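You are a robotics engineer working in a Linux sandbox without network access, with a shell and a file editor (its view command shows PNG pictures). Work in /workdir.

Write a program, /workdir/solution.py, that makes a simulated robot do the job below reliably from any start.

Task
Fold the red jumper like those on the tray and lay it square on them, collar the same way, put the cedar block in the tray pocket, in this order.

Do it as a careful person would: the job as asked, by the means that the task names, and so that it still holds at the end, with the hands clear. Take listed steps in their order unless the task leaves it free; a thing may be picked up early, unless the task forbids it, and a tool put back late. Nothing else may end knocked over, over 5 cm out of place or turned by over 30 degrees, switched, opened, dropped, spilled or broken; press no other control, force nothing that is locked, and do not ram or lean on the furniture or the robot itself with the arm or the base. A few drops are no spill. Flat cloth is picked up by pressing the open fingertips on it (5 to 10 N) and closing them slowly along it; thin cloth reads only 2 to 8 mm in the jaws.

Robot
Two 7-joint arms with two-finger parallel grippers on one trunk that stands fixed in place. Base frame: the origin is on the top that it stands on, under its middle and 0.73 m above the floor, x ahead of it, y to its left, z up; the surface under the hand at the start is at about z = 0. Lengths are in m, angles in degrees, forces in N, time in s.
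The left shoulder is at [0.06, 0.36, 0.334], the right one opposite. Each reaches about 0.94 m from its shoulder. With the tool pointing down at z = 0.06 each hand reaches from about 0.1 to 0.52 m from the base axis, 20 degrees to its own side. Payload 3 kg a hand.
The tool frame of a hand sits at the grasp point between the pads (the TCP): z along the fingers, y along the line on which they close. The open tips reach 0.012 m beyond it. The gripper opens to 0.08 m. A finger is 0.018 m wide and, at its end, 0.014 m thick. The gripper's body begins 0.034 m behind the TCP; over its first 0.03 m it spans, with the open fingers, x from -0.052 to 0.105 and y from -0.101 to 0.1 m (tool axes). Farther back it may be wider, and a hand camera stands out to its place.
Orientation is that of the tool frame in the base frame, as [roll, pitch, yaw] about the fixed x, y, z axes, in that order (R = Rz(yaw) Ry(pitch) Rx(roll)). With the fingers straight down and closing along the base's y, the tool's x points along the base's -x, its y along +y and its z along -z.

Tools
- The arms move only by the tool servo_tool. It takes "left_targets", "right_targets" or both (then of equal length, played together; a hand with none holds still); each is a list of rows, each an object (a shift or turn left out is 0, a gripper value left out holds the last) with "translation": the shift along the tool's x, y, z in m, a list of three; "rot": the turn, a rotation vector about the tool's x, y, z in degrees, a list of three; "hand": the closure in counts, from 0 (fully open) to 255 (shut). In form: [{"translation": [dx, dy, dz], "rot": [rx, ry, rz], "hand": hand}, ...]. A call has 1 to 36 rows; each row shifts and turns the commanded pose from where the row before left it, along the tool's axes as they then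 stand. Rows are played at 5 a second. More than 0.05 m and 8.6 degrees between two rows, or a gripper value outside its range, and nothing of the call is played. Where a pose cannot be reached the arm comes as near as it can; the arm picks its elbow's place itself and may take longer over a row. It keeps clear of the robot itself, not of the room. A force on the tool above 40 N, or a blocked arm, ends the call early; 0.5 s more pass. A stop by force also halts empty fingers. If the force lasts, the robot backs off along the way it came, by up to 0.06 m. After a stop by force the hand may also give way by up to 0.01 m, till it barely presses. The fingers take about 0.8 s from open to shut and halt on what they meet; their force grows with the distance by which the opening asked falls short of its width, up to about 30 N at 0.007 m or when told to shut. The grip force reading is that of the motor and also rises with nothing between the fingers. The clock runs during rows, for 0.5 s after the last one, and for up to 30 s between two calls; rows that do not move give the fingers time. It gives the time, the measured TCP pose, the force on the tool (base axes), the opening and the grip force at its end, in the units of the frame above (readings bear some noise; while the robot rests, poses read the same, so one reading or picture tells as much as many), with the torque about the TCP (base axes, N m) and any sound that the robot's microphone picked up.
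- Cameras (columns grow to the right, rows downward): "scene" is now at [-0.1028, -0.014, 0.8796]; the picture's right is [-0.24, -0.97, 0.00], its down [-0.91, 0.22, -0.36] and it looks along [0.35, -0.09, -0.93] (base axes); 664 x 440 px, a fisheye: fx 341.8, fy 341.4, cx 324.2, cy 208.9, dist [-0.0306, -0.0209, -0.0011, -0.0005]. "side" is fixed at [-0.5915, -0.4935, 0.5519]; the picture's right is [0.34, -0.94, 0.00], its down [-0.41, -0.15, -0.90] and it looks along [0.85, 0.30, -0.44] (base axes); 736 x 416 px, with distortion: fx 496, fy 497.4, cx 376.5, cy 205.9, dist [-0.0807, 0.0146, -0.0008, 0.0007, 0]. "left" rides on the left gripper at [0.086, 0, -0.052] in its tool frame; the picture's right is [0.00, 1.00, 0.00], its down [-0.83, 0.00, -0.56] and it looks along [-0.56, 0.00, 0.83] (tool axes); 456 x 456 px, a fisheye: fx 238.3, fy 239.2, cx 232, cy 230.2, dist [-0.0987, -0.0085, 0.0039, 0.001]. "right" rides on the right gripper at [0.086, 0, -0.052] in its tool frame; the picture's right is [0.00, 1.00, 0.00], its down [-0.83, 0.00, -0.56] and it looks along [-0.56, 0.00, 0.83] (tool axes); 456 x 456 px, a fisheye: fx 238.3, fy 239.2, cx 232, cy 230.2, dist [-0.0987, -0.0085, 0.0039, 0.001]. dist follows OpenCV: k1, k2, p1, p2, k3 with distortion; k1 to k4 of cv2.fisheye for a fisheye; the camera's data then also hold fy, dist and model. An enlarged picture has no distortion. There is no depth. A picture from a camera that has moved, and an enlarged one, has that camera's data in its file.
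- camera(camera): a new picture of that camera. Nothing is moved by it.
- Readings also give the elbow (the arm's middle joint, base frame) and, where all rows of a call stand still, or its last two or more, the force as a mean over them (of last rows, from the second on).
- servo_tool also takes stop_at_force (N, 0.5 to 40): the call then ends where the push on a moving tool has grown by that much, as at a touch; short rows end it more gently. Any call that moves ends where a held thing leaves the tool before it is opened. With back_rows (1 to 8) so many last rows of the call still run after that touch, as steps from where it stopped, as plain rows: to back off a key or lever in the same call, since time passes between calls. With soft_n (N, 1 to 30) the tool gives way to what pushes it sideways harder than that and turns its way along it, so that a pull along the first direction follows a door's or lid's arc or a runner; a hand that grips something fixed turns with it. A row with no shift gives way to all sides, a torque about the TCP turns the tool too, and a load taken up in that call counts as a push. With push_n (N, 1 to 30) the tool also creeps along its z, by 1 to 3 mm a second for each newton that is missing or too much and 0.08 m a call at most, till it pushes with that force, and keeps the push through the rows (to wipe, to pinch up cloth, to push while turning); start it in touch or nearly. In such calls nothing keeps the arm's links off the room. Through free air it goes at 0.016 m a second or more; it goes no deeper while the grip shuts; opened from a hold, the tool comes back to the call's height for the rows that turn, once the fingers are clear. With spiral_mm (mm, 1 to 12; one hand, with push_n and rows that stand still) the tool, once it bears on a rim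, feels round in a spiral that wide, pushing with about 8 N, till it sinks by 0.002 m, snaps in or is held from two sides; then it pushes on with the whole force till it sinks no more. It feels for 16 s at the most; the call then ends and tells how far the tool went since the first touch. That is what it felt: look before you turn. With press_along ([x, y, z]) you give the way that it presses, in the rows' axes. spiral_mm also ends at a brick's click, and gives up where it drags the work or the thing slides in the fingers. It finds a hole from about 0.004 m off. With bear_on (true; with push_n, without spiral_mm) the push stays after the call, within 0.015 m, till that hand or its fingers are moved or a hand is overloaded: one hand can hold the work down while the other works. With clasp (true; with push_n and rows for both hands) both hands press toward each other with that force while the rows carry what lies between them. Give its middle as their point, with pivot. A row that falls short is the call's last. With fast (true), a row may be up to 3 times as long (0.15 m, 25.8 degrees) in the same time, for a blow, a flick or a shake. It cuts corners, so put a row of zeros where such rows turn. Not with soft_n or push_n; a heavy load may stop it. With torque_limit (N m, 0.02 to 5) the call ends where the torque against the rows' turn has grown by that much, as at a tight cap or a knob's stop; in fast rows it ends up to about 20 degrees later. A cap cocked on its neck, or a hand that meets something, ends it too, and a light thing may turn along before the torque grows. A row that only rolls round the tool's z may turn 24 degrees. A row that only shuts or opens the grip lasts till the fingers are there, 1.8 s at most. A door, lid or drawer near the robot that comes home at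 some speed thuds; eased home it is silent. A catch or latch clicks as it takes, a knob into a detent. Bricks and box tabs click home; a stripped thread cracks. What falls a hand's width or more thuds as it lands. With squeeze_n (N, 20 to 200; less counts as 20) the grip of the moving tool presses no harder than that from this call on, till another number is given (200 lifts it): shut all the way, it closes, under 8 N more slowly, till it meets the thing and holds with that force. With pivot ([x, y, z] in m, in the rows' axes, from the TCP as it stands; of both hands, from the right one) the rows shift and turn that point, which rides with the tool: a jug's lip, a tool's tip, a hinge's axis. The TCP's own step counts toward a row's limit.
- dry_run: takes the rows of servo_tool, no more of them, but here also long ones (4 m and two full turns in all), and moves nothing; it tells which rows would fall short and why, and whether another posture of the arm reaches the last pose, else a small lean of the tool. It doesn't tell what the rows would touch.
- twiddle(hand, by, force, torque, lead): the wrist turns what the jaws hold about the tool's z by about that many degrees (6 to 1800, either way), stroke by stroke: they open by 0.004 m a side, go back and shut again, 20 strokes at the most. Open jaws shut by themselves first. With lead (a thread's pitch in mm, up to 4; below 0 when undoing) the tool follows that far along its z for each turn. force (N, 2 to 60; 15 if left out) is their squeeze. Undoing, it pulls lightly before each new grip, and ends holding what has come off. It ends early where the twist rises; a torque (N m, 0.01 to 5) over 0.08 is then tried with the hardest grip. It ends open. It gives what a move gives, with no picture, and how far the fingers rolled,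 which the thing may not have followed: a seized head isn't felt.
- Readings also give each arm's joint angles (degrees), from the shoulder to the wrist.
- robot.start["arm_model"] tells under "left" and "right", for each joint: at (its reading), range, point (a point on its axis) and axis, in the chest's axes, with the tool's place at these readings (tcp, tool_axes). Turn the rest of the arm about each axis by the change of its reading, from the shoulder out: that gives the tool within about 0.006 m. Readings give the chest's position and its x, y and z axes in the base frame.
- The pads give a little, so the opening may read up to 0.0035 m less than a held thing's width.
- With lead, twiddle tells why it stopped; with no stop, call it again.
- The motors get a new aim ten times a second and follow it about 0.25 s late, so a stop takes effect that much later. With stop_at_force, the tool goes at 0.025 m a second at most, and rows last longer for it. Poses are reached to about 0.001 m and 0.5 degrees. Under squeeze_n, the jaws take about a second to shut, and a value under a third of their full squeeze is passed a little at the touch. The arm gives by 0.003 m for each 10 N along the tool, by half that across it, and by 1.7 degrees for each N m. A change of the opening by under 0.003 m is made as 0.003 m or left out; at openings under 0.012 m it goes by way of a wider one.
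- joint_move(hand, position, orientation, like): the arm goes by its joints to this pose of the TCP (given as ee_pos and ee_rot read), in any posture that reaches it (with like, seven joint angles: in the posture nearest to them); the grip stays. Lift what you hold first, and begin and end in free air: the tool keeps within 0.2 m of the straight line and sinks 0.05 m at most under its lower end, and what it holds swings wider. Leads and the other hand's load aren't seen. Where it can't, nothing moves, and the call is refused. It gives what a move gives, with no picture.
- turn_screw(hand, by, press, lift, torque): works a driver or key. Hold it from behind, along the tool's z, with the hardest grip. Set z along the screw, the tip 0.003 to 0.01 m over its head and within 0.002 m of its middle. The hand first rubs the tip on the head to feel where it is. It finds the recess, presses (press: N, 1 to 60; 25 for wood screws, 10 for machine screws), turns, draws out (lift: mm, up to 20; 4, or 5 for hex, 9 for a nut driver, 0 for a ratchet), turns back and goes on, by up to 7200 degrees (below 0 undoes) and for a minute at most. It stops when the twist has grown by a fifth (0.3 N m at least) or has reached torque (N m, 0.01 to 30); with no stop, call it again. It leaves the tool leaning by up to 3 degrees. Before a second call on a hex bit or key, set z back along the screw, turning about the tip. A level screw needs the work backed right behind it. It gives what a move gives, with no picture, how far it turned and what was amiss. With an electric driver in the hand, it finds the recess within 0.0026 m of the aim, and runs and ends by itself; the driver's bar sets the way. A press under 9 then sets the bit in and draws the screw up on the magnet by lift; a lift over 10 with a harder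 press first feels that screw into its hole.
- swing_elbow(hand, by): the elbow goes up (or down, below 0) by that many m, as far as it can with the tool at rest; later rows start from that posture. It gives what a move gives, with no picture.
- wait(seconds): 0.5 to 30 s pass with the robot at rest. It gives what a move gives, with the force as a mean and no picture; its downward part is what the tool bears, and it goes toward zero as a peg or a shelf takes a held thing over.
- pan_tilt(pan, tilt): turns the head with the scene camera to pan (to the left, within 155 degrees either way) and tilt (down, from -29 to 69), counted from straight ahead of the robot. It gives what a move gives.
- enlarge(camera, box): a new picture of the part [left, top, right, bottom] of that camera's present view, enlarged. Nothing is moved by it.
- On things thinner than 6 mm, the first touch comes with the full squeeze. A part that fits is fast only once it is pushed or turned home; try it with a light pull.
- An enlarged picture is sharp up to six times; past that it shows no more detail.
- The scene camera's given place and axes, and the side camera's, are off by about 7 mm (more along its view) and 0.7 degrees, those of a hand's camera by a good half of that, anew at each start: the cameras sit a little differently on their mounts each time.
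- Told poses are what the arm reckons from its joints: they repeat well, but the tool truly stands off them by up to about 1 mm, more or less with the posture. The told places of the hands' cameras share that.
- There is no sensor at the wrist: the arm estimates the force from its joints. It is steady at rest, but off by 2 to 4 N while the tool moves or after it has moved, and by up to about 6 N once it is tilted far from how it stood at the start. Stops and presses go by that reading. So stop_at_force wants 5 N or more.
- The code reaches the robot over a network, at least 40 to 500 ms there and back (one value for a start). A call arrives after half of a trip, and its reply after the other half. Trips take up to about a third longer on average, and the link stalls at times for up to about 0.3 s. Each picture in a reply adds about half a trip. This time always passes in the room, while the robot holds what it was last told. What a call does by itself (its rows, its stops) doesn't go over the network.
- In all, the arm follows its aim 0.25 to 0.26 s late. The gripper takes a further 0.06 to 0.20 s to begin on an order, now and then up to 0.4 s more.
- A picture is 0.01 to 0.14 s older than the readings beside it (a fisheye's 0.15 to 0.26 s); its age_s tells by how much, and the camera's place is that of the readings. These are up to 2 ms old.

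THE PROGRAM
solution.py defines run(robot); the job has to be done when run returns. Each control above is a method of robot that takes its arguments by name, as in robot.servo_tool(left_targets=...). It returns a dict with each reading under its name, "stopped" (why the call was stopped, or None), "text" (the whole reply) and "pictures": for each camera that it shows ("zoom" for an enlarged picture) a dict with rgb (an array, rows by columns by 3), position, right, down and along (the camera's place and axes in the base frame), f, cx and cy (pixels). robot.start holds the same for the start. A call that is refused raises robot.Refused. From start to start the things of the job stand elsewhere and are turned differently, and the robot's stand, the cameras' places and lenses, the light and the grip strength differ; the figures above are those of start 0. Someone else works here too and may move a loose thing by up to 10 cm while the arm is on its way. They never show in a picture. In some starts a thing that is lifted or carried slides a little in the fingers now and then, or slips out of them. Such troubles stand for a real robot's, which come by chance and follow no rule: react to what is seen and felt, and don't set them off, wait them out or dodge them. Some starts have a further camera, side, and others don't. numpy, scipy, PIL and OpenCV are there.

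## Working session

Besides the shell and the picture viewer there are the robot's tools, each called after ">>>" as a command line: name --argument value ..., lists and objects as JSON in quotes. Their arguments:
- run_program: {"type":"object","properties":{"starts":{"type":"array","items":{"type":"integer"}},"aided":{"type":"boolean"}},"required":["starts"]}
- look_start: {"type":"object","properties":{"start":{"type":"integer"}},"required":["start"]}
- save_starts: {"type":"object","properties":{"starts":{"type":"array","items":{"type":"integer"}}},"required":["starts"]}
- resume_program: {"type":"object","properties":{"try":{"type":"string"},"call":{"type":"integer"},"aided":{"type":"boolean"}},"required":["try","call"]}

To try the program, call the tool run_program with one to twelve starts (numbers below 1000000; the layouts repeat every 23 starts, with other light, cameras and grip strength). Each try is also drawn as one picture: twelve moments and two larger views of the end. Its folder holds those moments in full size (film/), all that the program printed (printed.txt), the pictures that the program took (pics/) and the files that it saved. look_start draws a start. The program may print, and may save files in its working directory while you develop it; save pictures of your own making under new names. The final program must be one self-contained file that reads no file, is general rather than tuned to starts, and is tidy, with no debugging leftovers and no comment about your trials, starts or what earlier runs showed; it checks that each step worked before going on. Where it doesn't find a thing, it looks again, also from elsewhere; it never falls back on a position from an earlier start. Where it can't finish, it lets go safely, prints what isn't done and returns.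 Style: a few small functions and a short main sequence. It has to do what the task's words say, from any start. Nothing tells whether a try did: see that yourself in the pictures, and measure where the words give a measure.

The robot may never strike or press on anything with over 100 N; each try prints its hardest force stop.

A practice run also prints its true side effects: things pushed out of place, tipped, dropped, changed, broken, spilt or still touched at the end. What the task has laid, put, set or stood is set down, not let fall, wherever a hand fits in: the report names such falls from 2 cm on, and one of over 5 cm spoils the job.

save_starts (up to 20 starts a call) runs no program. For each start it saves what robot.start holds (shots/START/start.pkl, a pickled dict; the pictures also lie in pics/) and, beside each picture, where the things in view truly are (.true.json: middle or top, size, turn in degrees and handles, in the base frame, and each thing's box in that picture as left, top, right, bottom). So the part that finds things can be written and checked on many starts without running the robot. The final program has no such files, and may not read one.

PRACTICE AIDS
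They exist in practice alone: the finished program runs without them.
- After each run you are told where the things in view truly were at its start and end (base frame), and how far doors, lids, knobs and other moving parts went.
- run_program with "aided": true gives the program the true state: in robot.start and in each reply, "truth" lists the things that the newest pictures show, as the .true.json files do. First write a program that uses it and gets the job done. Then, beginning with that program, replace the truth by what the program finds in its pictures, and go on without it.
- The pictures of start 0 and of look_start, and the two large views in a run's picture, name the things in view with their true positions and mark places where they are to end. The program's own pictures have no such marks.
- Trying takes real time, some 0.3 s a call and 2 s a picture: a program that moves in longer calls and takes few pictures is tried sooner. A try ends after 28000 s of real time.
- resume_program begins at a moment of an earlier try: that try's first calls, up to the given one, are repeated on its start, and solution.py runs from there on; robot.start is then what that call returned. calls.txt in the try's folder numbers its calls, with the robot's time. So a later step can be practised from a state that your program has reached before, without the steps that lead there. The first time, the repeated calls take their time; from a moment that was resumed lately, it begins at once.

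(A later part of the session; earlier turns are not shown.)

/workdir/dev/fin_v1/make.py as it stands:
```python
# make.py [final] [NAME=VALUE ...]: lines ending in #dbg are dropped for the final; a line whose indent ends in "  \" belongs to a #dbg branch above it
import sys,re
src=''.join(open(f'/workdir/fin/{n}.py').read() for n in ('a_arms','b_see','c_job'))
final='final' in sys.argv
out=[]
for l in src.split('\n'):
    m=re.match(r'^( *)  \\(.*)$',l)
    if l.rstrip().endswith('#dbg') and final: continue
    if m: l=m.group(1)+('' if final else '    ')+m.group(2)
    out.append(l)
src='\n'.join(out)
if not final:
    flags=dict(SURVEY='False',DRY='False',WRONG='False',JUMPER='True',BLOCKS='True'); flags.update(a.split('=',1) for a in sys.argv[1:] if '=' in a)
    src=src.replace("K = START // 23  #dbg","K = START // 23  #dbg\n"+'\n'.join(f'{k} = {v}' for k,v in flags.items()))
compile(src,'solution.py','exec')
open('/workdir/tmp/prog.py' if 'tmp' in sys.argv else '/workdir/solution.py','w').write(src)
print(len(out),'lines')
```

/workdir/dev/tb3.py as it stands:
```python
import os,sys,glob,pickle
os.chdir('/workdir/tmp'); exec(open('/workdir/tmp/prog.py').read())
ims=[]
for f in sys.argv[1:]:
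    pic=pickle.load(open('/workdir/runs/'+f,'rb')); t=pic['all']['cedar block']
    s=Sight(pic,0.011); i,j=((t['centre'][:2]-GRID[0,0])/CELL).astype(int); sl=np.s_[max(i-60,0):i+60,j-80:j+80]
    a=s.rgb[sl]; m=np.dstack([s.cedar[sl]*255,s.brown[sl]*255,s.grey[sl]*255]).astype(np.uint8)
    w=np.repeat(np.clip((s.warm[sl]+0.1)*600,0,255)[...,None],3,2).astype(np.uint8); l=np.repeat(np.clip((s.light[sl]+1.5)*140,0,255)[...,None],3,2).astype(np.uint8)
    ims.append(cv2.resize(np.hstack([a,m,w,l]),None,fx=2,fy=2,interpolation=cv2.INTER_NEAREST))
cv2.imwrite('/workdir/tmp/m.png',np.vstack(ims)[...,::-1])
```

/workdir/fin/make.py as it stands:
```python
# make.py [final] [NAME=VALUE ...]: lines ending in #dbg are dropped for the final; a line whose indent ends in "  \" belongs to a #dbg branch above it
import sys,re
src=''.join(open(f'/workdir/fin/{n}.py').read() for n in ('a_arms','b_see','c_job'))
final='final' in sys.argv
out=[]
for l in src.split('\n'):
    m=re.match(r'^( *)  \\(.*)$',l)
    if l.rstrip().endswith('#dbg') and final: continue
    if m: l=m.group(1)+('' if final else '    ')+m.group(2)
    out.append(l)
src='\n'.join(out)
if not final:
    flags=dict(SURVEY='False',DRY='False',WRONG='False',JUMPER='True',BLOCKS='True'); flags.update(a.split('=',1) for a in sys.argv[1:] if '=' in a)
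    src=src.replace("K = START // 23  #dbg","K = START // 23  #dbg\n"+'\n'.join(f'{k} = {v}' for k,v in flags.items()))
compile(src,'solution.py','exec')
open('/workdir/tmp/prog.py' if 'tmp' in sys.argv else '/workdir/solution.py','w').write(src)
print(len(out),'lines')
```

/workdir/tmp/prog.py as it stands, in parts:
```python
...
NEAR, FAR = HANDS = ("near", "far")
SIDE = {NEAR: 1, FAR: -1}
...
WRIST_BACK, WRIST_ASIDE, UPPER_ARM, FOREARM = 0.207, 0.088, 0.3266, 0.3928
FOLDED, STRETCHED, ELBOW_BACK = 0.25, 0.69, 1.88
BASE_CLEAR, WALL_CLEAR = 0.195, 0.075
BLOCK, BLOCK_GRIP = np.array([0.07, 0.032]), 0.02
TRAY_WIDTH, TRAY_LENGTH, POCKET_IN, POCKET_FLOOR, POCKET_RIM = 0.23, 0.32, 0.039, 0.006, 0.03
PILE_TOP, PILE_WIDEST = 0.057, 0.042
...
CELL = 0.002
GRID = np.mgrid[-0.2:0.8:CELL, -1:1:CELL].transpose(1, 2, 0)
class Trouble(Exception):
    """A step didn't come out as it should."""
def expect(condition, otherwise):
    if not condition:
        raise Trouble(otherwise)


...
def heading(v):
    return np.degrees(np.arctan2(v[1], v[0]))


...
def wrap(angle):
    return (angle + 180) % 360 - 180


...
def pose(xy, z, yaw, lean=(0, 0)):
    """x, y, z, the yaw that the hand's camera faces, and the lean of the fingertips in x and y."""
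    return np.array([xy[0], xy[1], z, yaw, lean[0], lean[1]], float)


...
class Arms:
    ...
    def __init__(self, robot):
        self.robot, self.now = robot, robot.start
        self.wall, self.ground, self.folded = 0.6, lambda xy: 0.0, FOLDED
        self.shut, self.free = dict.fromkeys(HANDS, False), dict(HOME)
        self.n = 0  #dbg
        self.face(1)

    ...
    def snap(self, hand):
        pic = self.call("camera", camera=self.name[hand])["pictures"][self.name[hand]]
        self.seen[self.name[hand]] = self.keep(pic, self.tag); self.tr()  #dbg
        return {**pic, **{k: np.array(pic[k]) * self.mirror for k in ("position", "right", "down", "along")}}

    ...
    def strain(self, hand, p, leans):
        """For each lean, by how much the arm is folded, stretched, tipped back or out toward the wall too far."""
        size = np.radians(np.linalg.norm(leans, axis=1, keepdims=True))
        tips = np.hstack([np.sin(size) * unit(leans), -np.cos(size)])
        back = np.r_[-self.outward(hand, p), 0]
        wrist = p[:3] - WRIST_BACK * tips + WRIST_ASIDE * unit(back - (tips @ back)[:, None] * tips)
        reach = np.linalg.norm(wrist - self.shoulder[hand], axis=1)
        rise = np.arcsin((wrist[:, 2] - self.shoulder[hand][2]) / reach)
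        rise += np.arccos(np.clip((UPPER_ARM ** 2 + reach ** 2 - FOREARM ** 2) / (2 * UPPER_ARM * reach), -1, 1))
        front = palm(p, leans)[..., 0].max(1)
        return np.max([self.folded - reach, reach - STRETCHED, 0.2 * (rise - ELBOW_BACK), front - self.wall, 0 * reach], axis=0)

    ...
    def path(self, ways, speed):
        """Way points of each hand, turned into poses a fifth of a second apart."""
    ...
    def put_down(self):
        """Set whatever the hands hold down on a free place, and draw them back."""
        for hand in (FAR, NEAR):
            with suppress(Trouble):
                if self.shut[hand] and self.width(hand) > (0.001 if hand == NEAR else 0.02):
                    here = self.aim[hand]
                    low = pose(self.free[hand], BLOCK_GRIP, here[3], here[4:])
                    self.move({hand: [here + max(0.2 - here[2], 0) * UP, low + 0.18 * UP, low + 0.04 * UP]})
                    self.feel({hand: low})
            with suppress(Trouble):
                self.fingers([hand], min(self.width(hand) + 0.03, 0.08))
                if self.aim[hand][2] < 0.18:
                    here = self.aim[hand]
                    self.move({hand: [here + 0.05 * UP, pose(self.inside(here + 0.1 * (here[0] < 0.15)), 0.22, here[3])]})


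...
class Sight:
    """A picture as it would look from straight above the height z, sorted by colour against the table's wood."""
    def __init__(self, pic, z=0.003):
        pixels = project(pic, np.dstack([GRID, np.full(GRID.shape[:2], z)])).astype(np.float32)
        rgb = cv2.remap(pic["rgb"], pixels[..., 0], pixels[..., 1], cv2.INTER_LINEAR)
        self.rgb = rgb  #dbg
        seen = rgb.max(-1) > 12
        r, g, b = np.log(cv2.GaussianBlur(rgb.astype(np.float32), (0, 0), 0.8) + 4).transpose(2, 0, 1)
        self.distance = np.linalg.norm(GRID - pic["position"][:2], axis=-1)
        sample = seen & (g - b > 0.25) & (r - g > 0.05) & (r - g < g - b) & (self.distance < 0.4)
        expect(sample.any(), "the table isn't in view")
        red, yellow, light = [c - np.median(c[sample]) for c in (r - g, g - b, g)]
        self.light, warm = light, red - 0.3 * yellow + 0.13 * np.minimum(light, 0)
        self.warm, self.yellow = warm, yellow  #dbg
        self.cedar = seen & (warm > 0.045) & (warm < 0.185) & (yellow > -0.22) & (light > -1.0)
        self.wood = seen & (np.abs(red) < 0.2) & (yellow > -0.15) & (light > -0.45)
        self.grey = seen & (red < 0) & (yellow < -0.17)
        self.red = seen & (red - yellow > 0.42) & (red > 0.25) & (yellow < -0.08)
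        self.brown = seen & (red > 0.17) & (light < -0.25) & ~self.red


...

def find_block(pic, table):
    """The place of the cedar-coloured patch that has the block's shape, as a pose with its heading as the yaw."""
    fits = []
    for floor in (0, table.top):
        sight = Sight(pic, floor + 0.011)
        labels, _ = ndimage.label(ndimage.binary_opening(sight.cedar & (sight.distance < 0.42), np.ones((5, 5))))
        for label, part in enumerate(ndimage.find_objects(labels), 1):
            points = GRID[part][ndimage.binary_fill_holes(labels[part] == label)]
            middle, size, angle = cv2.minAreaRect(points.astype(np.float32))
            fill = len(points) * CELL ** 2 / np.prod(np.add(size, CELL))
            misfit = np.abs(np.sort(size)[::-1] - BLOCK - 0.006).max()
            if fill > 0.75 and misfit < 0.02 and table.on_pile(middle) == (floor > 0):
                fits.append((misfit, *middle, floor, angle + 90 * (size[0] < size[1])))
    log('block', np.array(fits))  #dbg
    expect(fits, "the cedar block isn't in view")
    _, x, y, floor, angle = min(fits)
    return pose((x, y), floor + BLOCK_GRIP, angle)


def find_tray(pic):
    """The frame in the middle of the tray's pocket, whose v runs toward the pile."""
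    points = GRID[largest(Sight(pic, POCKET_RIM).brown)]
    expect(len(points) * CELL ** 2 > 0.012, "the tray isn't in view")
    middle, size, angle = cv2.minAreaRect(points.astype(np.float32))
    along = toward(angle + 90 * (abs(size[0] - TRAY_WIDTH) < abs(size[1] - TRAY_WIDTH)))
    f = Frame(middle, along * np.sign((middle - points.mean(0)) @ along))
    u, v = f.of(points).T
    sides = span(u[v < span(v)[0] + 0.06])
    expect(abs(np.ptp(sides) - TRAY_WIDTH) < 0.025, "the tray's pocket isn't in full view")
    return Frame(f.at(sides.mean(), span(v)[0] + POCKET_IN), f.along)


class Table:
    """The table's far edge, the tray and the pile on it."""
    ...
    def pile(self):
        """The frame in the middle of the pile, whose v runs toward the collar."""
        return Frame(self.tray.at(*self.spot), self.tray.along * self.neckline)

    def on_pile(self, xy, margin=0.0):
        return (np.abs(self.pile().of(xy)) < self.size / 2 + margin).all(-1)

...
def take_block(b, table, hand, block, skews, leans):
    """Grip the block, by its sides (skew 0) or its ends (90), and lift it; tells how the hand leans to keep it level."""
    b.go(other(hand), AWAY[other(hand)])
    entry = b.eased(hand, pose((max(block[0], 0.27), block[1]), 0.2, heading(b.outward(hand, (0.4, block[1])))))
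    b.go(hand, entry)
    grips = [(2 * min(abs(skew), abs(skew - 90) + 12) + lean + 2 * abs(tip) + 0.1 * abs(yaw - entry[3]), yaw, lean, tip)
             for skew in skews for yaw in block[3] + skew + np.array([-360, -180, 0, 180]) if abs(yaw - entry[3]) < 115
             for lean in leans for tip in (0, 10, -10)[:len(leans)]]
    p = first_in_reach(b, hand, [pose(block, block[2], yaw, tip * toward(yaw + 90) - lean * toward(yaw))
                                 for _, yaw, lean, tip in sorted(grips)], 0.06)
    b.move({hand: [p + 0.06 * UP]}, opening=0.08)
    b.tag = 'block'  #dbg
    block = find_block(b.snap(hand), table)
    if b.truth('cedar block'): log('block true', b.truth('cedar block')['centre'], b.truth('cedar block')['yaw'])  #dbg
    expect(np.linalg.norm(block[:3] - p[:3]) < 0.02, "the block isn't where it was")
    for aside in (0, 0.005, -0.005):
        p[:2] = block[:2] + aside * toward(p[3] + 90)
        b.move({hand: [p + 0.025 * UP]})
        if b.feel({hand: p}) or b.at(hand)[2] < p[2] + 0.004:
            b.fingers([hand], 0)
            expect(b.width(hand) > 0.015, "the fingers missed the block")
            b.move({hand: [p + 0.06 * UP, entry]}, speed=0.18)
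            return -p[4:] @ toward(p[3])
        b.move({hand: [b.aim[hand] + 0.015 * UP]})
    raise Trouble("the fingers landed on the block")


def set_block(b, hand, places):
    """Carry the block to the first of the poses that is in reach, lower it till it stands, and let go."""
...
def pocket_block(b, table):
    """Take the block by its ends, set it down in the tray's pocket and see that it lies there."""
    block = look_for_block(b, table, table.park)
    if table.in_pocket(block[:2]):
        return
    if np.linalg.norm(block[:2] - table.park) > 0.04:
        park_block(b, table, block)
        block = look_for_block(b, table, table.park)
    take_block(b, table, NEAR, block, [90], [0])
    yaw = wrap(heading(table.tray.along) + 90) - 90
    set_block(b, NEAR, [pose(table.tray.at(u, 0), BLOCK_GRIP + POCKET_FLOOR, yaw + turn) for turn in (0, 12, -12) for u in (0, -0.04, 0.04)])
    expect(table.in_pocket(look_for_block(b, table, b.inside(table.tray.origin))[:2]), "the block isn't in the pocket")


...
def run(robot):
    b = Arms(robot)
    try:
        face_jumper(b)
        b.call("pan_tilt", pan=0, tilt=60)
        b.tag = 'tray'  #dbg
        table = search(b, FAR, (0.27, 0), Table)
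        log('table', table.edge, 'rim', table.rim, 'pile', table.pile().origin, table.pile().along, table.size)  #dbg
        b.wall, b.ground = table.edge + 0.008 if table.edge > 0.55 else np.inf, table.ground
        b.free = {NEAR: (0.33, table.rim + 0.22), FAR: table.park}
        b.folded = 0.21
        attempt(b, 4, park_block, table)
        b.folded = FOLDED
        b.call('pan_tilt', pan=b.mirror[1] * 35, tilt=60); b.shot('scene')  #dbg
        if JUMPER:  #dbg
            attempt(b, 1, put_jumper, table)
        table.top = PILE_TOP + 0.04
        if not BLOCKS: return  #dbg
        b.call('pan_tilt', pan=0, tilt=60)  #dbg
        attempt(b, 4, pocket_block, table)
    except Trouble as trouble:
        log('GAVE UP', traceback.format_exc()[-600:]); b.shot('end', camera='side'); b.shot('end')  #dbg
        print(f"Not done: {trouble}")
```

View /workdir/tmp/m.png

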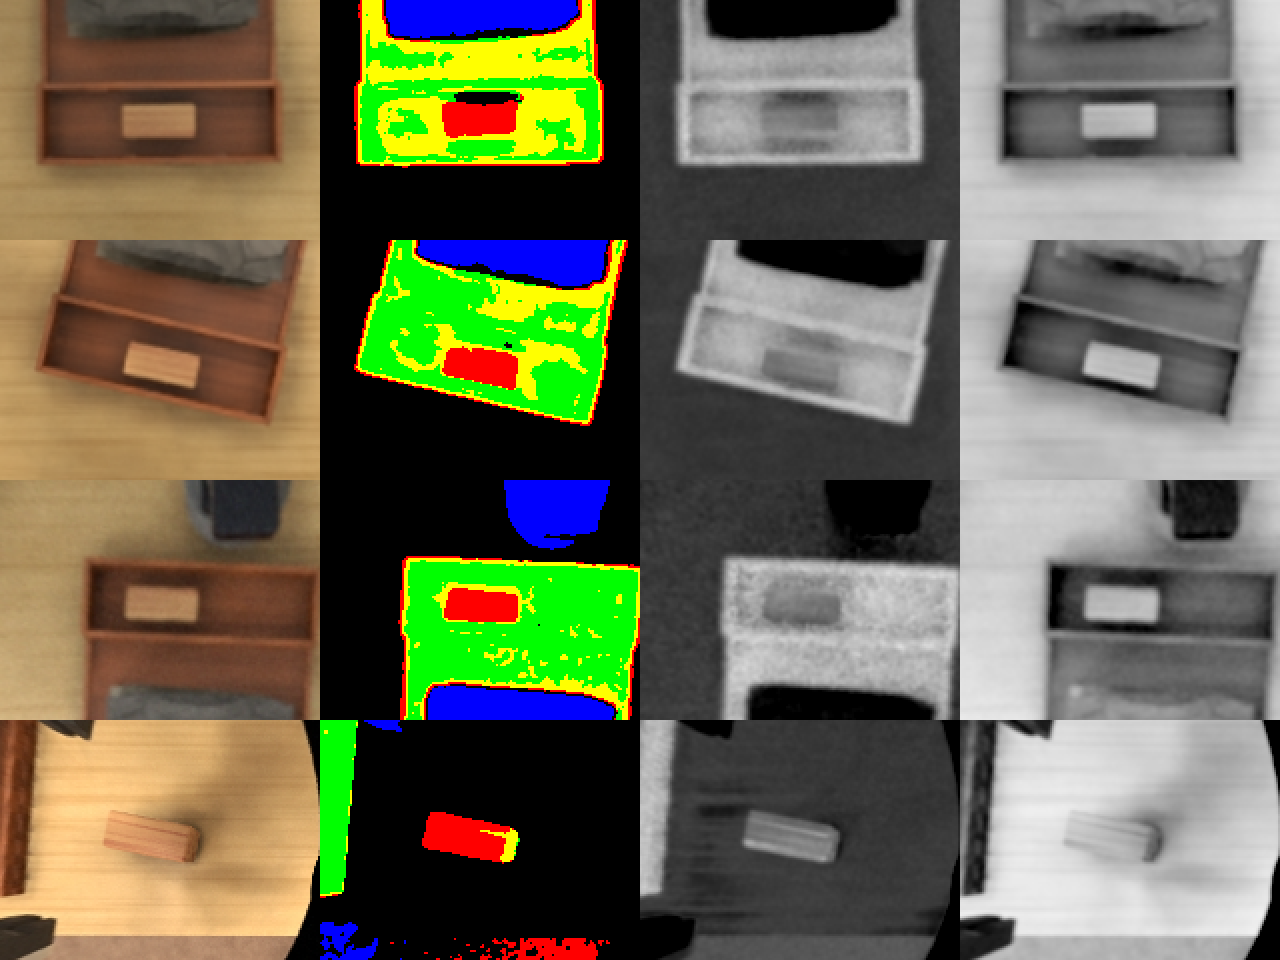

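```bash
cd /workdir; cat > dev/ed.py <<'E'
A,B,C='/workdir/fin/a_arms.py','/workdir/fin/b_see.py','/workdir/fin/c_job.py'
def sub(f,a,b,n=1):
    s=open(f).read(); assert s.count(a)==n,(f,a,s.count(a)); open(f,'w').write(s.replace(a,b))
def between(f,a,z,new):
    s=open(f).read(); i=s.index(a); j=s.index(z,i) if z else len(s); open(f,'w').write(s[:i]+new+s[j:])
E
python3 - <<'E'
exec(open('/workdir/dev/ed.py').read())
between(B,'def find_block','def find_tray','''def oblongs(mask):
    """The middle, the two sides (the longer first) and the heading of each patch that is a rectangle."""
    labels, _ = ndimage.label(ndimage.binary_opening(mask, np.ones((5, 5))))
    for label, part in enumerate(ndimage.find_objects(labels), 1):
        points = GRID[part][ndimage.binary_fill_holes(labels[part] == label)]
        middle, size, angle = cv2.minAreaRect(points.astype(np.float32))
        if len(points) * CELL ** 2 > 0.75 * np.prod(np.add(size, CELL)):
            yield middle, np.sort(size)[::-1], angle + 90 * (size[0] < size[1])


def find_block(pic, table):
    """The pose at which the cedar block is gripped, with its heading as the yaw."""
    fits = []
    for floor in (0, table.top):
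        sight = Sight(pic, floor + 0.011)
        for mask in (sight.cedar, sight.cedar & ~sight.brown):
            fits += [(np.abs(size - BLOCK - 0.004).max(), *middle, floor, angle)
                     for middle, size, angle in oblongs(mask & (sight.distance < 0.42)) if table.on_pile(middle) == (floor > 0)]
    log('block', np.array(sorted(fits)[:2]))  #dbg
    expect(fits and min(fits)[0] < 0.02, "the cedar block isn't in view")
    _, x, y, floor, angle = min(fits)
    return pose((x, y), floor + BLOCK_GRIP, angle)


''')
sub(A,"FOLDED, STRETCHED, ELBOW_BACK = 0.25, 0.69, 1.88","EASY_REACH, FULL_REACH, ELBOW_BACK = (0.25, 0.69), (0.21, 0.71), 1.88")
sub(A,"self.wall, self.ground, self.folded = 0.6, lambda xy: 0.0, FOLDED","self.wall, self.ground, self.reach = 0.6, lambda xy: 0.0, EASY_REACH")
sub(A,"[self.folded - reach, reach - STRETCHED,","[self.reach[0] - reach, reach - self.reach[1],")
sub(C,"        b.folded = 0.21\n","        b.reach = FULL_REACH\n")
sub(C,"        b.folded = FOLDED\n","        b.reach = EASY_REACH\n")
sub(C,"        table.top = PILE_TOP + 0.04\n","        table.top, b.reach = PILE_TOP + 0.04, FULL_REACH\n")
sub(C,'''    take_block(b, table, NEAR, block, [90], [0])
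    yaw = wrap(heading(table.tray.along) + 90) - 90
    set_block(b, NEAR, [''','''    hand = FAR if table.ahead > 0 else NEAR
    take_block(b, table, hand, block, [90], [0])
    yaw = wrap(heading(table.tray.along) + 90 * SIDE[hand]) - 90 * SIDE[hand]
    set_block(b, hand, [''')
E
cat > dev/tb.py <<'E'
import os,sys,glob,pickle
os.chdir('/workdir/tmp'); exec(open('/workdir/tmp/prog.py').read())
log=lambda *a:None
E=[]
for d in sorted(sum([glob.glob(f'/workdir/runs/{r}_*') for r in sys.argv[1].split(',')],[])):
  try: table=Table(pickle.load(open(sorted(glob.glob(d+'/*_tray.pkl'))[-1],'rb')))
  except Exception as e: print(d,'no table',e); continue
  for f in sorted(glob.glob(d+'/*.pkl')):
    if os.path.basename(f)[4:-4] not in sys.argv[2].split(','): continue
    pic=pickle.load(open(f,'rb')); t=(pic.get('all') or {}).get('cedar block')
    if not t: continue
    try: p=find_block(pic,table); e=np.r_[(p[:2]-t['centre'][:2])*1000,wrap(2*(p[3]-t['yaw']))/2]; E.append(e); bad=np.abs(e).max()>8
    except Trouble: e,bad='MISS',True
    if bad: print(f[14:],t['centre'],e if isinstance(e,str) else e.round())
print(len(E),np.sqrt(np.median(np.square(E),0)))
E
python3 fin/make.py tmp; python3 dev/tb.py 024,025 blockview,block
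```

```text
903 lines
024_start1/011_blockview.pkl [0.013 0.156 0.011] [-13.   2.   1.]
024_start12/016_block.pkl [0.37  0.164 0.011] [ -4. -16.  -0.]
024_start12/041_block.pkl [0.368 0.17  0.011] [11. -7.  1.]
024_start12/066_block.pkl [0.366 0.175 0.011] [11. -7. -1.]
024_start13/043_block.pkl [0.272 0.103 0.068] MISS
024_start13/058_block.pkl [0.272 0.104 0.067] MISS
024_start14/011_blockview.pkl [0.034 0.174 0.011] [-9. 13.  0.]
024_start18/011_blockview.pkl [0.013 0.188 0.011] [-9.  5.  0.]
024_start19/016_block.pkl [0.376 0.154 0.011] [ -0. -12.  -2.]
024_start19/041_block.pkl [0.371 0.163 0.011] [ 9. -7. -0.]
024_start19/052_block.pkl [0.371 0.163 0.011] [ 8. -6.  1.]
024_start5/011_blockview.pkl [0.004 0.183 0.011] [-12.   2.   1.]
024_start9/011_blockview.pkl [0.031 0.15  0.011] [-9.  7. -3.]
025_start0/067_blockview.pkl [0.368 0.019 0.017] [-8.  4.  1.]
025_start1/011_blockview.pkl [0.013 0.156 0.011] [-13.   2.   0.]
025_start1/056_blockview.pkl [ 0.367 -0.094  0.017] [-8.  6.  0.]
025_start1/058_blockview.pkl [ 0.367 -0.094  0.017] [ -2. -13.   0.]
025_start1/062_blockview.pkl [ 0.367 -0.094  0.017] [-8. 13.  0.]
025_start1/064_blockview.pkl [ 0.367 -0.094  0.017] [-10.  10.   0.]
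025_start1/066_blockview.pkl [ 0.367 -0.094  0.017] MISS
025_start1/072_blockview.pkl [ 0.367 -0.094  0.017] [-8. 12.  0.]
025_start1/074_blockview.pkl [ 0.367 -0.094  0.017] [-10.   9.   0.]
025_start1/076_blockview.pkl [ 0.367 -0.094  0.017] MISS
025_start1/083_blockview.pkl [ 0.367 -0.094  0.017] [-5. 13.  0.]
025_start1/085_blockview.pkl [ 0.367 -0.094  0.017] [-11.   8.   0.]
025_start1/087_blockview.pkl [ 0.367 -0.094  0.017] MISS
025_start1/095_block.pkl [ 0.367 -0.094  0.017] [11.  6.  0.]
025_start12/016_block.pkl [0.37  0.164 0.011] [ -4. -17.  -0.]
025_start14/011_blockview.pkl [0.034 0.174 0.011] [-9. 13.  0.]
025_start14/065_blockview.pkl [0.402 0.03  0.017] [ 2. 17.  1.]
025_start18/011_blockview.pkl [0.013 0.188 0.011] [-9.  4.  0.]
025_start19/027_block.pkl [0.428 0.107 0.011] [  1. -13.   0.]
025_start21/063_blockview.pkl [ 0.383 -0.032  0.017] [ 3. 10.  1.]
025_start21/065_blockview.pkl [ 0.383 -0.032  0.017] [-0.  8.  1.]
025_start21/067_blockview.pkl [ 0.383 -0.032  0.017] MISS
025_start21/073_blockview.pkl [ 0.383 -0.032  0.017] [ 4. 10.  2.]
025_start21/075_blockview.pkl [ 0.383 -0.032  0.017] [-1.  8.  1.]
025_start21/077_blockview.pkl [ 0.383 -0.032  0.017] MISS
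025_start21/083_blockview.pkl [ 0.383 -0.032  0.017] [ 4. 10.  1.]
025_start21/085_blockview.pkl [ 0.383 -0.032  0.017] [-0.  9.  1.]
025_start21/087_blockview.pkl [ 0.383 -0.032  0.017] MISS
025_start5/011_blockview.pkl [0.004 0.183 0.011] [-12.   2.   2.]
025_start5/055_blockview.pkl [0.379 0.028 0.017] [-8. -1.  1.]
025_start5/057_blockview.pkl [0.379 0.028 0.017] [-4.  9. -0.]
025_start9/011_blockview.pkl [0.031 0.15  0.011] [-9.  7. -3.]
025_start9/057_blockview.pkl [ 0.354 -0.002  0.017] [ 2. 15. -1.]
175 [2.99996543 2.87931311 0.6900444 ]
```

```bash
cd /workdir; python3 - <<'E'
exec(open('/workdir/dev/ed.py').read())
between(B,'def find_block','def find_tray','''def find_block(pic, table):
    """The pose at which the cedar block is gripped, with its heading as the yaw: on the table, tray or pile."""
    for floor in (0, POCKET_FLOOR, table.top):
        sight = Sight(pic, floor + (0.02 if floor == POCKET_FLOOR else 0.011))
        mask = sight.cedar & (sight.distance < 0.42) & ~(sight.brown & (floor == POCKET_FLOOR))
        fits = [(np.abs(size - BLOCK - 0.005).max(), *middle, angle)
                for middle, size, angle in oblongs(mask) if table.on_pile(middle) == (floor == table.top)]
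        log('block', floor, np.array(sorted(fits)[:2]))  #dbg
        if fits and min(fits)[0] < 0.02:
            return pose(min(fits)[1:3], floor + BLOCK_GRIP, min(fits)[3])
    raise Trouble("the cedar block isn't in view")


''')
E
python3 fin/make.py tmp; python3 dev/tb.py 024,025 blockview,block | grep -v 011_block | head -40
```

```text
902 lines
024_start12/016_block.pkl [0.37  0.164 0.011] [ -3. -10.  -0.]
024_start13/036_blockview.pkl [0.272 0.103 0.068] [ -91. -151.   33.]
024_start13/038_blockview.pkl [0.272 0.103 0.068] MISS
024_start13/043_block.pkl [0.272 0.103 0.068] MISS
024_start13/049_blockview.pkl [0.272 0.103 0.068] MISS
024_start13/051_blockview.pkl [0.272 0.103 0.068] [-326.  -32.  -53.]
024_start13/053_blockview.pkl [0.272 0.103 0.068] [ 1. 30.  2.]
024_start13/058_block.pkl [0.272 0.104 0.067] MISS
025_start0/065_blockview.pkl [0.368 0.019 0.017] MISS
025_start1/056_blockview.pkl [ 0.367 -0.094  0.017] [-8.  2.  0.]
025_start1/066_blockview.pkl [ 0.367 -0.094  0.017] MISS
025_start1/076_blockview.pkl [ 0.367 -0.094  0.017] MISS
025_start1/078_blockview.pkl [ 0.367 -0.094  0.017] [-129. -105.  -90.]
025_start1/087_blockview.pkl [ 0.367 -0.094  0.017] MISS
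025_start1/095_block.pkl [ 0.367 -0.094  0.017] [12.  5.  2.]
025_start12/016_block.pkl [0.37  0.164 0.011] [ -3. -10.   0.]
025_start14/065_blockview.pkl [0.402 0.03  0.017] [-6. 15. -2.]
025_start19/016_block.pkl [0.425 0.11  0.011] [-8. -0. -1.]
025_start21/059_blockview.pkl [ 0.383 -0.032  0.017] [-179.  139.  -78.]
025_start21/067_blockview.pkl [ 0.383 -0.032  0.017] MISS
025_start21/077_blockview.pkl [ 0.383 -0.032  0.017] MISS
025_start21/087_blockview.pkl [ 0.383 -0.032  0.017] MISS
172 [2.8966575  2.00000727 0.70999172]
```

```bash
cd /workdir; python3 dev/tb3.py 024_start13/036_blockview.pkl 024_start13/043_block.pkl 025_start0/065_blockview.pkl 025_start1/066_blockview.pkl
```

```text
(no output)
```

View /workdir/tmp/m.png

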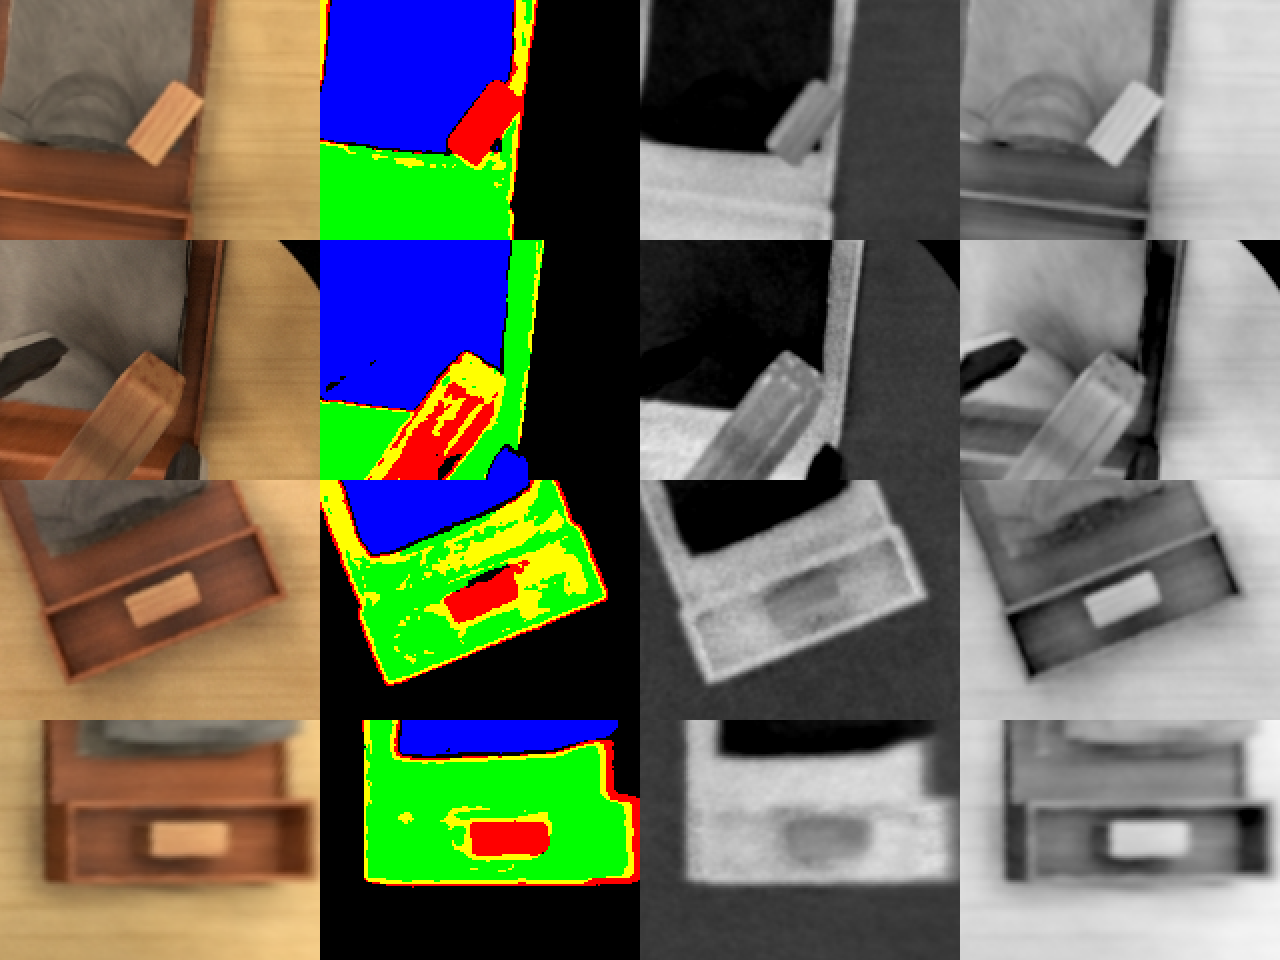

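```bash
cd /workdir; python3 - <<'E'
exec(open('/workdir/dev/ed.py').read())
between(B,'def find_block','def find_tray','''def find_block(pic, table):
    """The pose at which the cedar block is gripped, with its heading as the yaw: on the table, tray or pile."""
    for floor, level, darkest in ((0, 0.011, -1.0), (POCKET_FLOOR, 0.02, -0.5), (table.top, 0.02, -0.5)):
        sight = Sight(pic, floor + level)
        fits = [(np.abs(size - BLOCK - 0.005).max(), *middle, angle)
                for middle, size, angle in oblongs(sight.cedar & (sight.light > darkest) & (sight.distance < 0.42))
                if (np.abs(size - BLOCK - 0.009) < 0.016).all() and table.on_pile(middle) == (floor == table.top)]
        log('block', floor, np.array(sorted(fits)[:2]))  #dbg
        if fits:
            return pose(min(fits)[1:3], floor + BLOCK_GRIP, min(fits)[3])
    raise Trouble("the cedar block isn't in view")


''')
sub(B," & (yellow > -0.22) & (light > -1.0)"," & (yellow > -0.22)")
sub(C,"    block = find_block(b.snap(hand), table)\n","    with suppress(Trouble):\n        block = find_block(b.snap(hand), table)\n")
E
python3 fin/make.py tmp; python3 dev/tb.py 022,024,025 blockview,block,pocket | grep -v 011_block | head -40
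```

```text
903 lines
022_start1/012_blockview.pkl [0.013 0.156 0.011] [-8.  1. -0.]
022_start9/044_block.pkl [0.031 0.15  0.011] [11.  5. -3.]
024_start12/016_block.pkl [0.37  0.164 0.011] [ -3. -10.  -0.]
024_start13/043_block.pkl [0.272 0.103 0.068] MISS
024_start13/053_blockview.pkl [0.272 0.103 0.068] [ 1. 26.  2.]
024_start13/058_block.pkl [0.272 0.104 0.067] MISS
025_start1/066_blockview.pkl [ 0.367 -0.094  0.017] MISS
025_start1/076_blockview.pkl [ 0.367 -0.094  0.017] MISS
025_start1/078_blockview.pkl [ 0.367 -0.094  0.017] [-129. -105.  -90.]
025_start1/087_blockview.pkl [ 0.367 -0.094  0.017] MISS
025_start1/095_block.pkl [ 0.367 -0.094  0.017] [12.  5.  2.]
025_start12/016_block.pkl [0.37  0.164 0.011] [ -3. -10.   0.]
025_start14/065_blockview.pkl [0.402 0.03  0.017] [-6. 15. -2.]
025_start19/016_block.pkl [0.425 0.11  0.011] [-8. -0. -1.]
025_start21/067_blockview.pkl [ 0.383 -0.032  0.017] MISS
025_start21/077_blockview.pkl [ 0.383 -0.032  0.017] MISS
025_start21/087_blockview.pkl [ 0.383 -0.032  0.017] MISS
238 [2.39823747 2.18025028 0.64805321]
```

```bash
cd /workdir; python3 fin/make.py DRY=True
```

```text
903 lines
```

>>> run_program --starts '[0,18,13,8,2,15]' --aided true

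```text
start 0: the program ran to its end; ended at 87 s after 64 calls; force stops 1, the hardest at 40 N; side effects: none; picture: runs/026_start0/film.png
truly, at the start (base frame, m): red jumper middle [0.144, -0.689, 0.023], its own corners (two of the hem, then the upper outer ends) [[0.121, -0.622, 0.003], [0.22, -0.787, 0.003], [0.138, -0.76, 0.035], [0.118, -0.665, 0.001]], the middle of its top edge [0.207, -0.698, 0.004], 19% lying open; cedar block middle [0.006, -0.122, 0.011], turned 39.0 degrees; tray pocket top [0.372, -0.019, 0.006], turned -111.0 degrees; knitwear tray middle [0.259, 0.025, 0.015], turned -111.0 degrees
truly, at the end (base frame, m): red jumper middle [0.144, -0.689, 0.023], its own corners (two of the hem, then the upper outer ends) [[0.121, -0.622, 0.003], [0.22, -0.787, 0.003], [0.138, -0.76, 0.035], [0.118, -0.665, 0.001]], the middle of its top edge [0.207, -0.698, 0.004], 19% lying open; cedar block middle [0.385, 0.223, 0.016], turned 30.0 degrees; tray pocket top [0.372, -0.019, 0.006], turned -111.0 degrees; folded grey jumper middle [0.203, 0.041, 0.044], turned -110.0 degrees; knitwear tray middle [0.259, 0.025, 0.015], turned -111.0 degrees; folded cream jumper middle [0.208, 0.046, 0.019], turned -113.0 degrees
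Not done: a hand fell short

start 18: the program ran to its end; ended at 67 s after 35 calls; force stops 2, the hardest at 44 N; side effects: none; picture: runs/026_start18/film.png
truly, at the start (base frame, m): red jumper middle [0.098, -0.665, 0.023], its own corners (two of the hem, then the upper outer ends) [[0.056, -0.609, 0.003], [0.201, -0.735, 0.003], [0.114, -0.735, 0.035], [0.067, -0.651, 0.001]], the middle of its top edge [0.161, -0.654, 0.004], 19% lying open; cedar block middle [0.013, -0.188, 0.011], turned -63.0 degrees; tray pocket top [0.368, 0.154, 0.006], turned -69.0 degrees
truly, at the end (base frame, m): red jumper middle [0.098, -0.665, 0.023], its own corners (two of the hem, then the upper outer ends) [[0.056, -0.609, 0.003], [0.201, -0.735, 0.003], [0.114, -0.735, 0.035], [0.067, -0.651, 0.001]], the middle of its top edge [0.161, -0.654, 0.004], 19% lying open; cedar block middle [0.38, 0.35, 0.011], turned 146.0 degrees; tray pocket top [0.368, 0.154, 0.006], turned -69.0 degrees; knitwear tray middle [0.254, 0.111, 0.015], turned -69.0 degrees; folded grey jumper middle [0.202, 0.086, 0.044], turned -68.0 degrees; folded cream jumper middle [0.202, 0.105, 0.019], turned -71.0 degrees
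Not done: stopped in row 10 (left hand): the force on the tool passed its limit at 40 N (the readings are from after the stop); the commanded pose is now the measured one

start 13: the program ran to its end; ended at 65 s after 35 calls; force stops 1, the hardest at 44 N; side effects: none; picture: runs/026_start13/film.png
truly, at the start (base frame, m): red jumper middle [0.056, -0.617, 0.023], its own corners (two of the hem, then the upper outer ends) [[0.022, -0.556, 0.003], [0.148, -0.701, 0.003], [0.062, -0.689, 0.035], [0.026, -0.599, 0.001]], the middle of its top edge [0.119, -0.615, 0.004], 19% lying open; cedar block middle [0.006, -0.107, 0.011], turned -84.0 degrees; tray pocket top [0.384, -0.019, 0.006], turned -83.0 degrees; knitwear tray middle [0.263, -0.033, 0.015], turned -83.0 degrees; folded grey jumper middle [0.206, -0.046, 0.044], turned -82.0 degrees; folded cream jumper middle [0.209, -0.03, 0.019], turned -84.0 degrees
truly, at the end (base frame, m): red jumper middle [0.056, -0.617, 0.023], its own corners (two of the hem, then the upper outer ends) [[0.022, -0.556, 0.003], [0.148, -0.701, 0.003], [0.062, -0.689, 0.035], [0.026, -0.599, 0.001]], the middle of its top edge [0.119, -0.615, 0.004], 19% lying open; cedar block middle [0.381, 0.222, 0.011], turned -142.0 degrees; tray pocket top [0.384, -0.019, 0.006], turned -83.0 degrees; knitwear tray middle [0.263, -0.033, 0.015], turned -83.0 degrees; folded grey jumper middle [0.206, -0.046, 0.044], turned -82.0 degrees; folded cream jumper middle [0.209, -0.03, 0.019], turned -84.0 degrees
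Not done: a hand fell short

start 8: the program ran to its end; ended at 51 s after 33 calls; force stops 0; side effects: none; picture: runs/026_start8/film.png
truly, at the start (base frame, m): red jumper middle [0.258, 0.582, 0.023], its own corners (two of the hem, then the upper outer ends) [[0.291, 0.521, 0.003], [0.166, 0.667, 0.003], [0.252, 0.654, 0.035], [0.287, 0.564, 0.001]], the middle of its top edge [0.194, 0.581, 0.004], 19% lying open; cedar block middle [0.339, 0.055, 0.011], turned 35.0 degrees; tray pocket top [0.112, -0.125, 0.006], turned 88.0 degrees; folded grey jumper middle [0.291, -0.126, 0.044], turned 89.0 degrees; folded cream jumper middle [0.284, -0.133, 0.019], turned 87.0 degrees
truly, at the end (base frame, m): red jumper middle [0.258, 0.582, 0.023], its own corners (two of the hem, then the upper outer ends) [[0.291, 0.521, 0.003], [0.166, 0.667, 0.003], [0.252, 0.654, 0.035], [0.287, 0.564, 0.001]], the middle of its top edge [0.194, 0.581, 0.004], 19% lying open; cedar block middle [0.363, -0.349, 0.011], turned -42.0 degrees; tray pocket top [0.112, -0.125, 0.006], turned 88.0 degrees; folded grey jumper middle [0.291, -0.126, 0.044], turned 89.0 degrees; folded cream jumper middle [0.284, -0.133, 0.019], turned 87.0 degrees; knitwear tray middle [0.233, -0.129, 0.015], turned 88.0 degrees
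Not done: a hand fell short

start 2: the program ran to its end; ended at 82 s after 46 calls; force stops 1, the hardest at 44 N; side effects: none; picture: runs/026_start2/film.png
truly, at the start (base frame, m): red jumper middle [0.268, 0.689, 0.023], its own corners (two of the hem, then the upper outer ends) [[0.296, 0.624, 0.003], [0.183, 0.78, 0.003], [0.268, 0.76, 0.035], [0.296, 0.668, 0.001]], the middle of its top edge [0.204, 0.692, 0.004], 18% lying open; cedar block middle [0.408, 0.178, 0.011], turned -119.0 degrees; tray pocket top [0.141, -0.059, 0.006], turned 96.0 degrees; folded grey jumper middle [0.319, -0.034, 0.044], turned 98.0 degrees; folded cream jumper middle [0.317, -0.048, 0.019], turned 95.0 degrees
truly, at the end (base frame, m): red jumper middle [0.268, 0.689, 0.023], its own corners (two of the hem, then the upper outer ends) [[0.296, 0.624, 0.003], [0.183, 0.78, 0.003], [0.268, 0.76, 0.035], [0.296, 0.668, 0.001]], the middle of its top edge [0.204, 0.692, 0.004], 18% lying open; cedar block middle [0.372, -0.266, 0.011], turned 151.0 degrees; tray pocket top [0.141, -0.059, 0.006], turned 96.0 degrees; folded grey jumper middle [0.319, -0.034, 0.044], turned 98.0 degrees; folded cream jumper middle [0.317, -0.048, 0.019], turned 95.0 degrees; knitwear tray middle [0.262, -0.046, 0.015], turned 96.0 degrees
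Not done: stopped in row 10 (left hand): the force on the tool passed its limit at 44 N (the readings are from after the stop) (hand on the other arm); the commanded pose is now the measured one

start 15: the program ran to its end; ended at 66 s after 44 calls; force stops 0; side effects: none; picture: runs/026_start15/film.png
truly, at the start (base frame, m): red jumper middle [0.232, 0.616, 0.023], its own corners (two of the hem, then the upper outer ends) [[0.242, 0.547, 0.003], [0.173, 0.726, 0.003], [0.25, 0.685, 0.035], [0.253, 0.589, 0.001]], the middle of its top edge [0.171, 0.636, 0.004], 19% lying open; cedar block middle [0.373, 0.129, 0.011], turned -94.0 degrees; tray pocket top [0.139, -0.088, 0.006], turned 100.0 degrees; folded grey jumper middle [0.315, -0.053, 0.044], turned 101.0 degrees; folded cream jumper middle [0.313, -0.072, 0.019], turned 98.0 degrees
truly, at the end (base frame, m): red jumper middle [0.232, 0.616, 0.023], its own corners (two of the hem, then the upper outer ends) [[0.242, 0.547, 0.003], [0.173, 0.726, 0.003], [0.25, 0.685, 0.035], [0.253, 0.589, 0.001]], the middle of its top edge [0.171, 0.636, 0.004], 19% lying open; cedar block middle [0.38, -0.28, 0.011], turned -27.0 degrees; tray pocket top [0.139, -0.088, 0.006], turned 100.0 degrees; folded grey jumper middle [0.315, -0.053, 0.044], turned 101.0 degrees; folded cream jumper middle [0.313, -0.072, 0.019], turned 98.0 degrees; knitwear tray middle [0.258, -0.068, 0.015], turned 100.0 degrees
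Not done: a hand fell short
```

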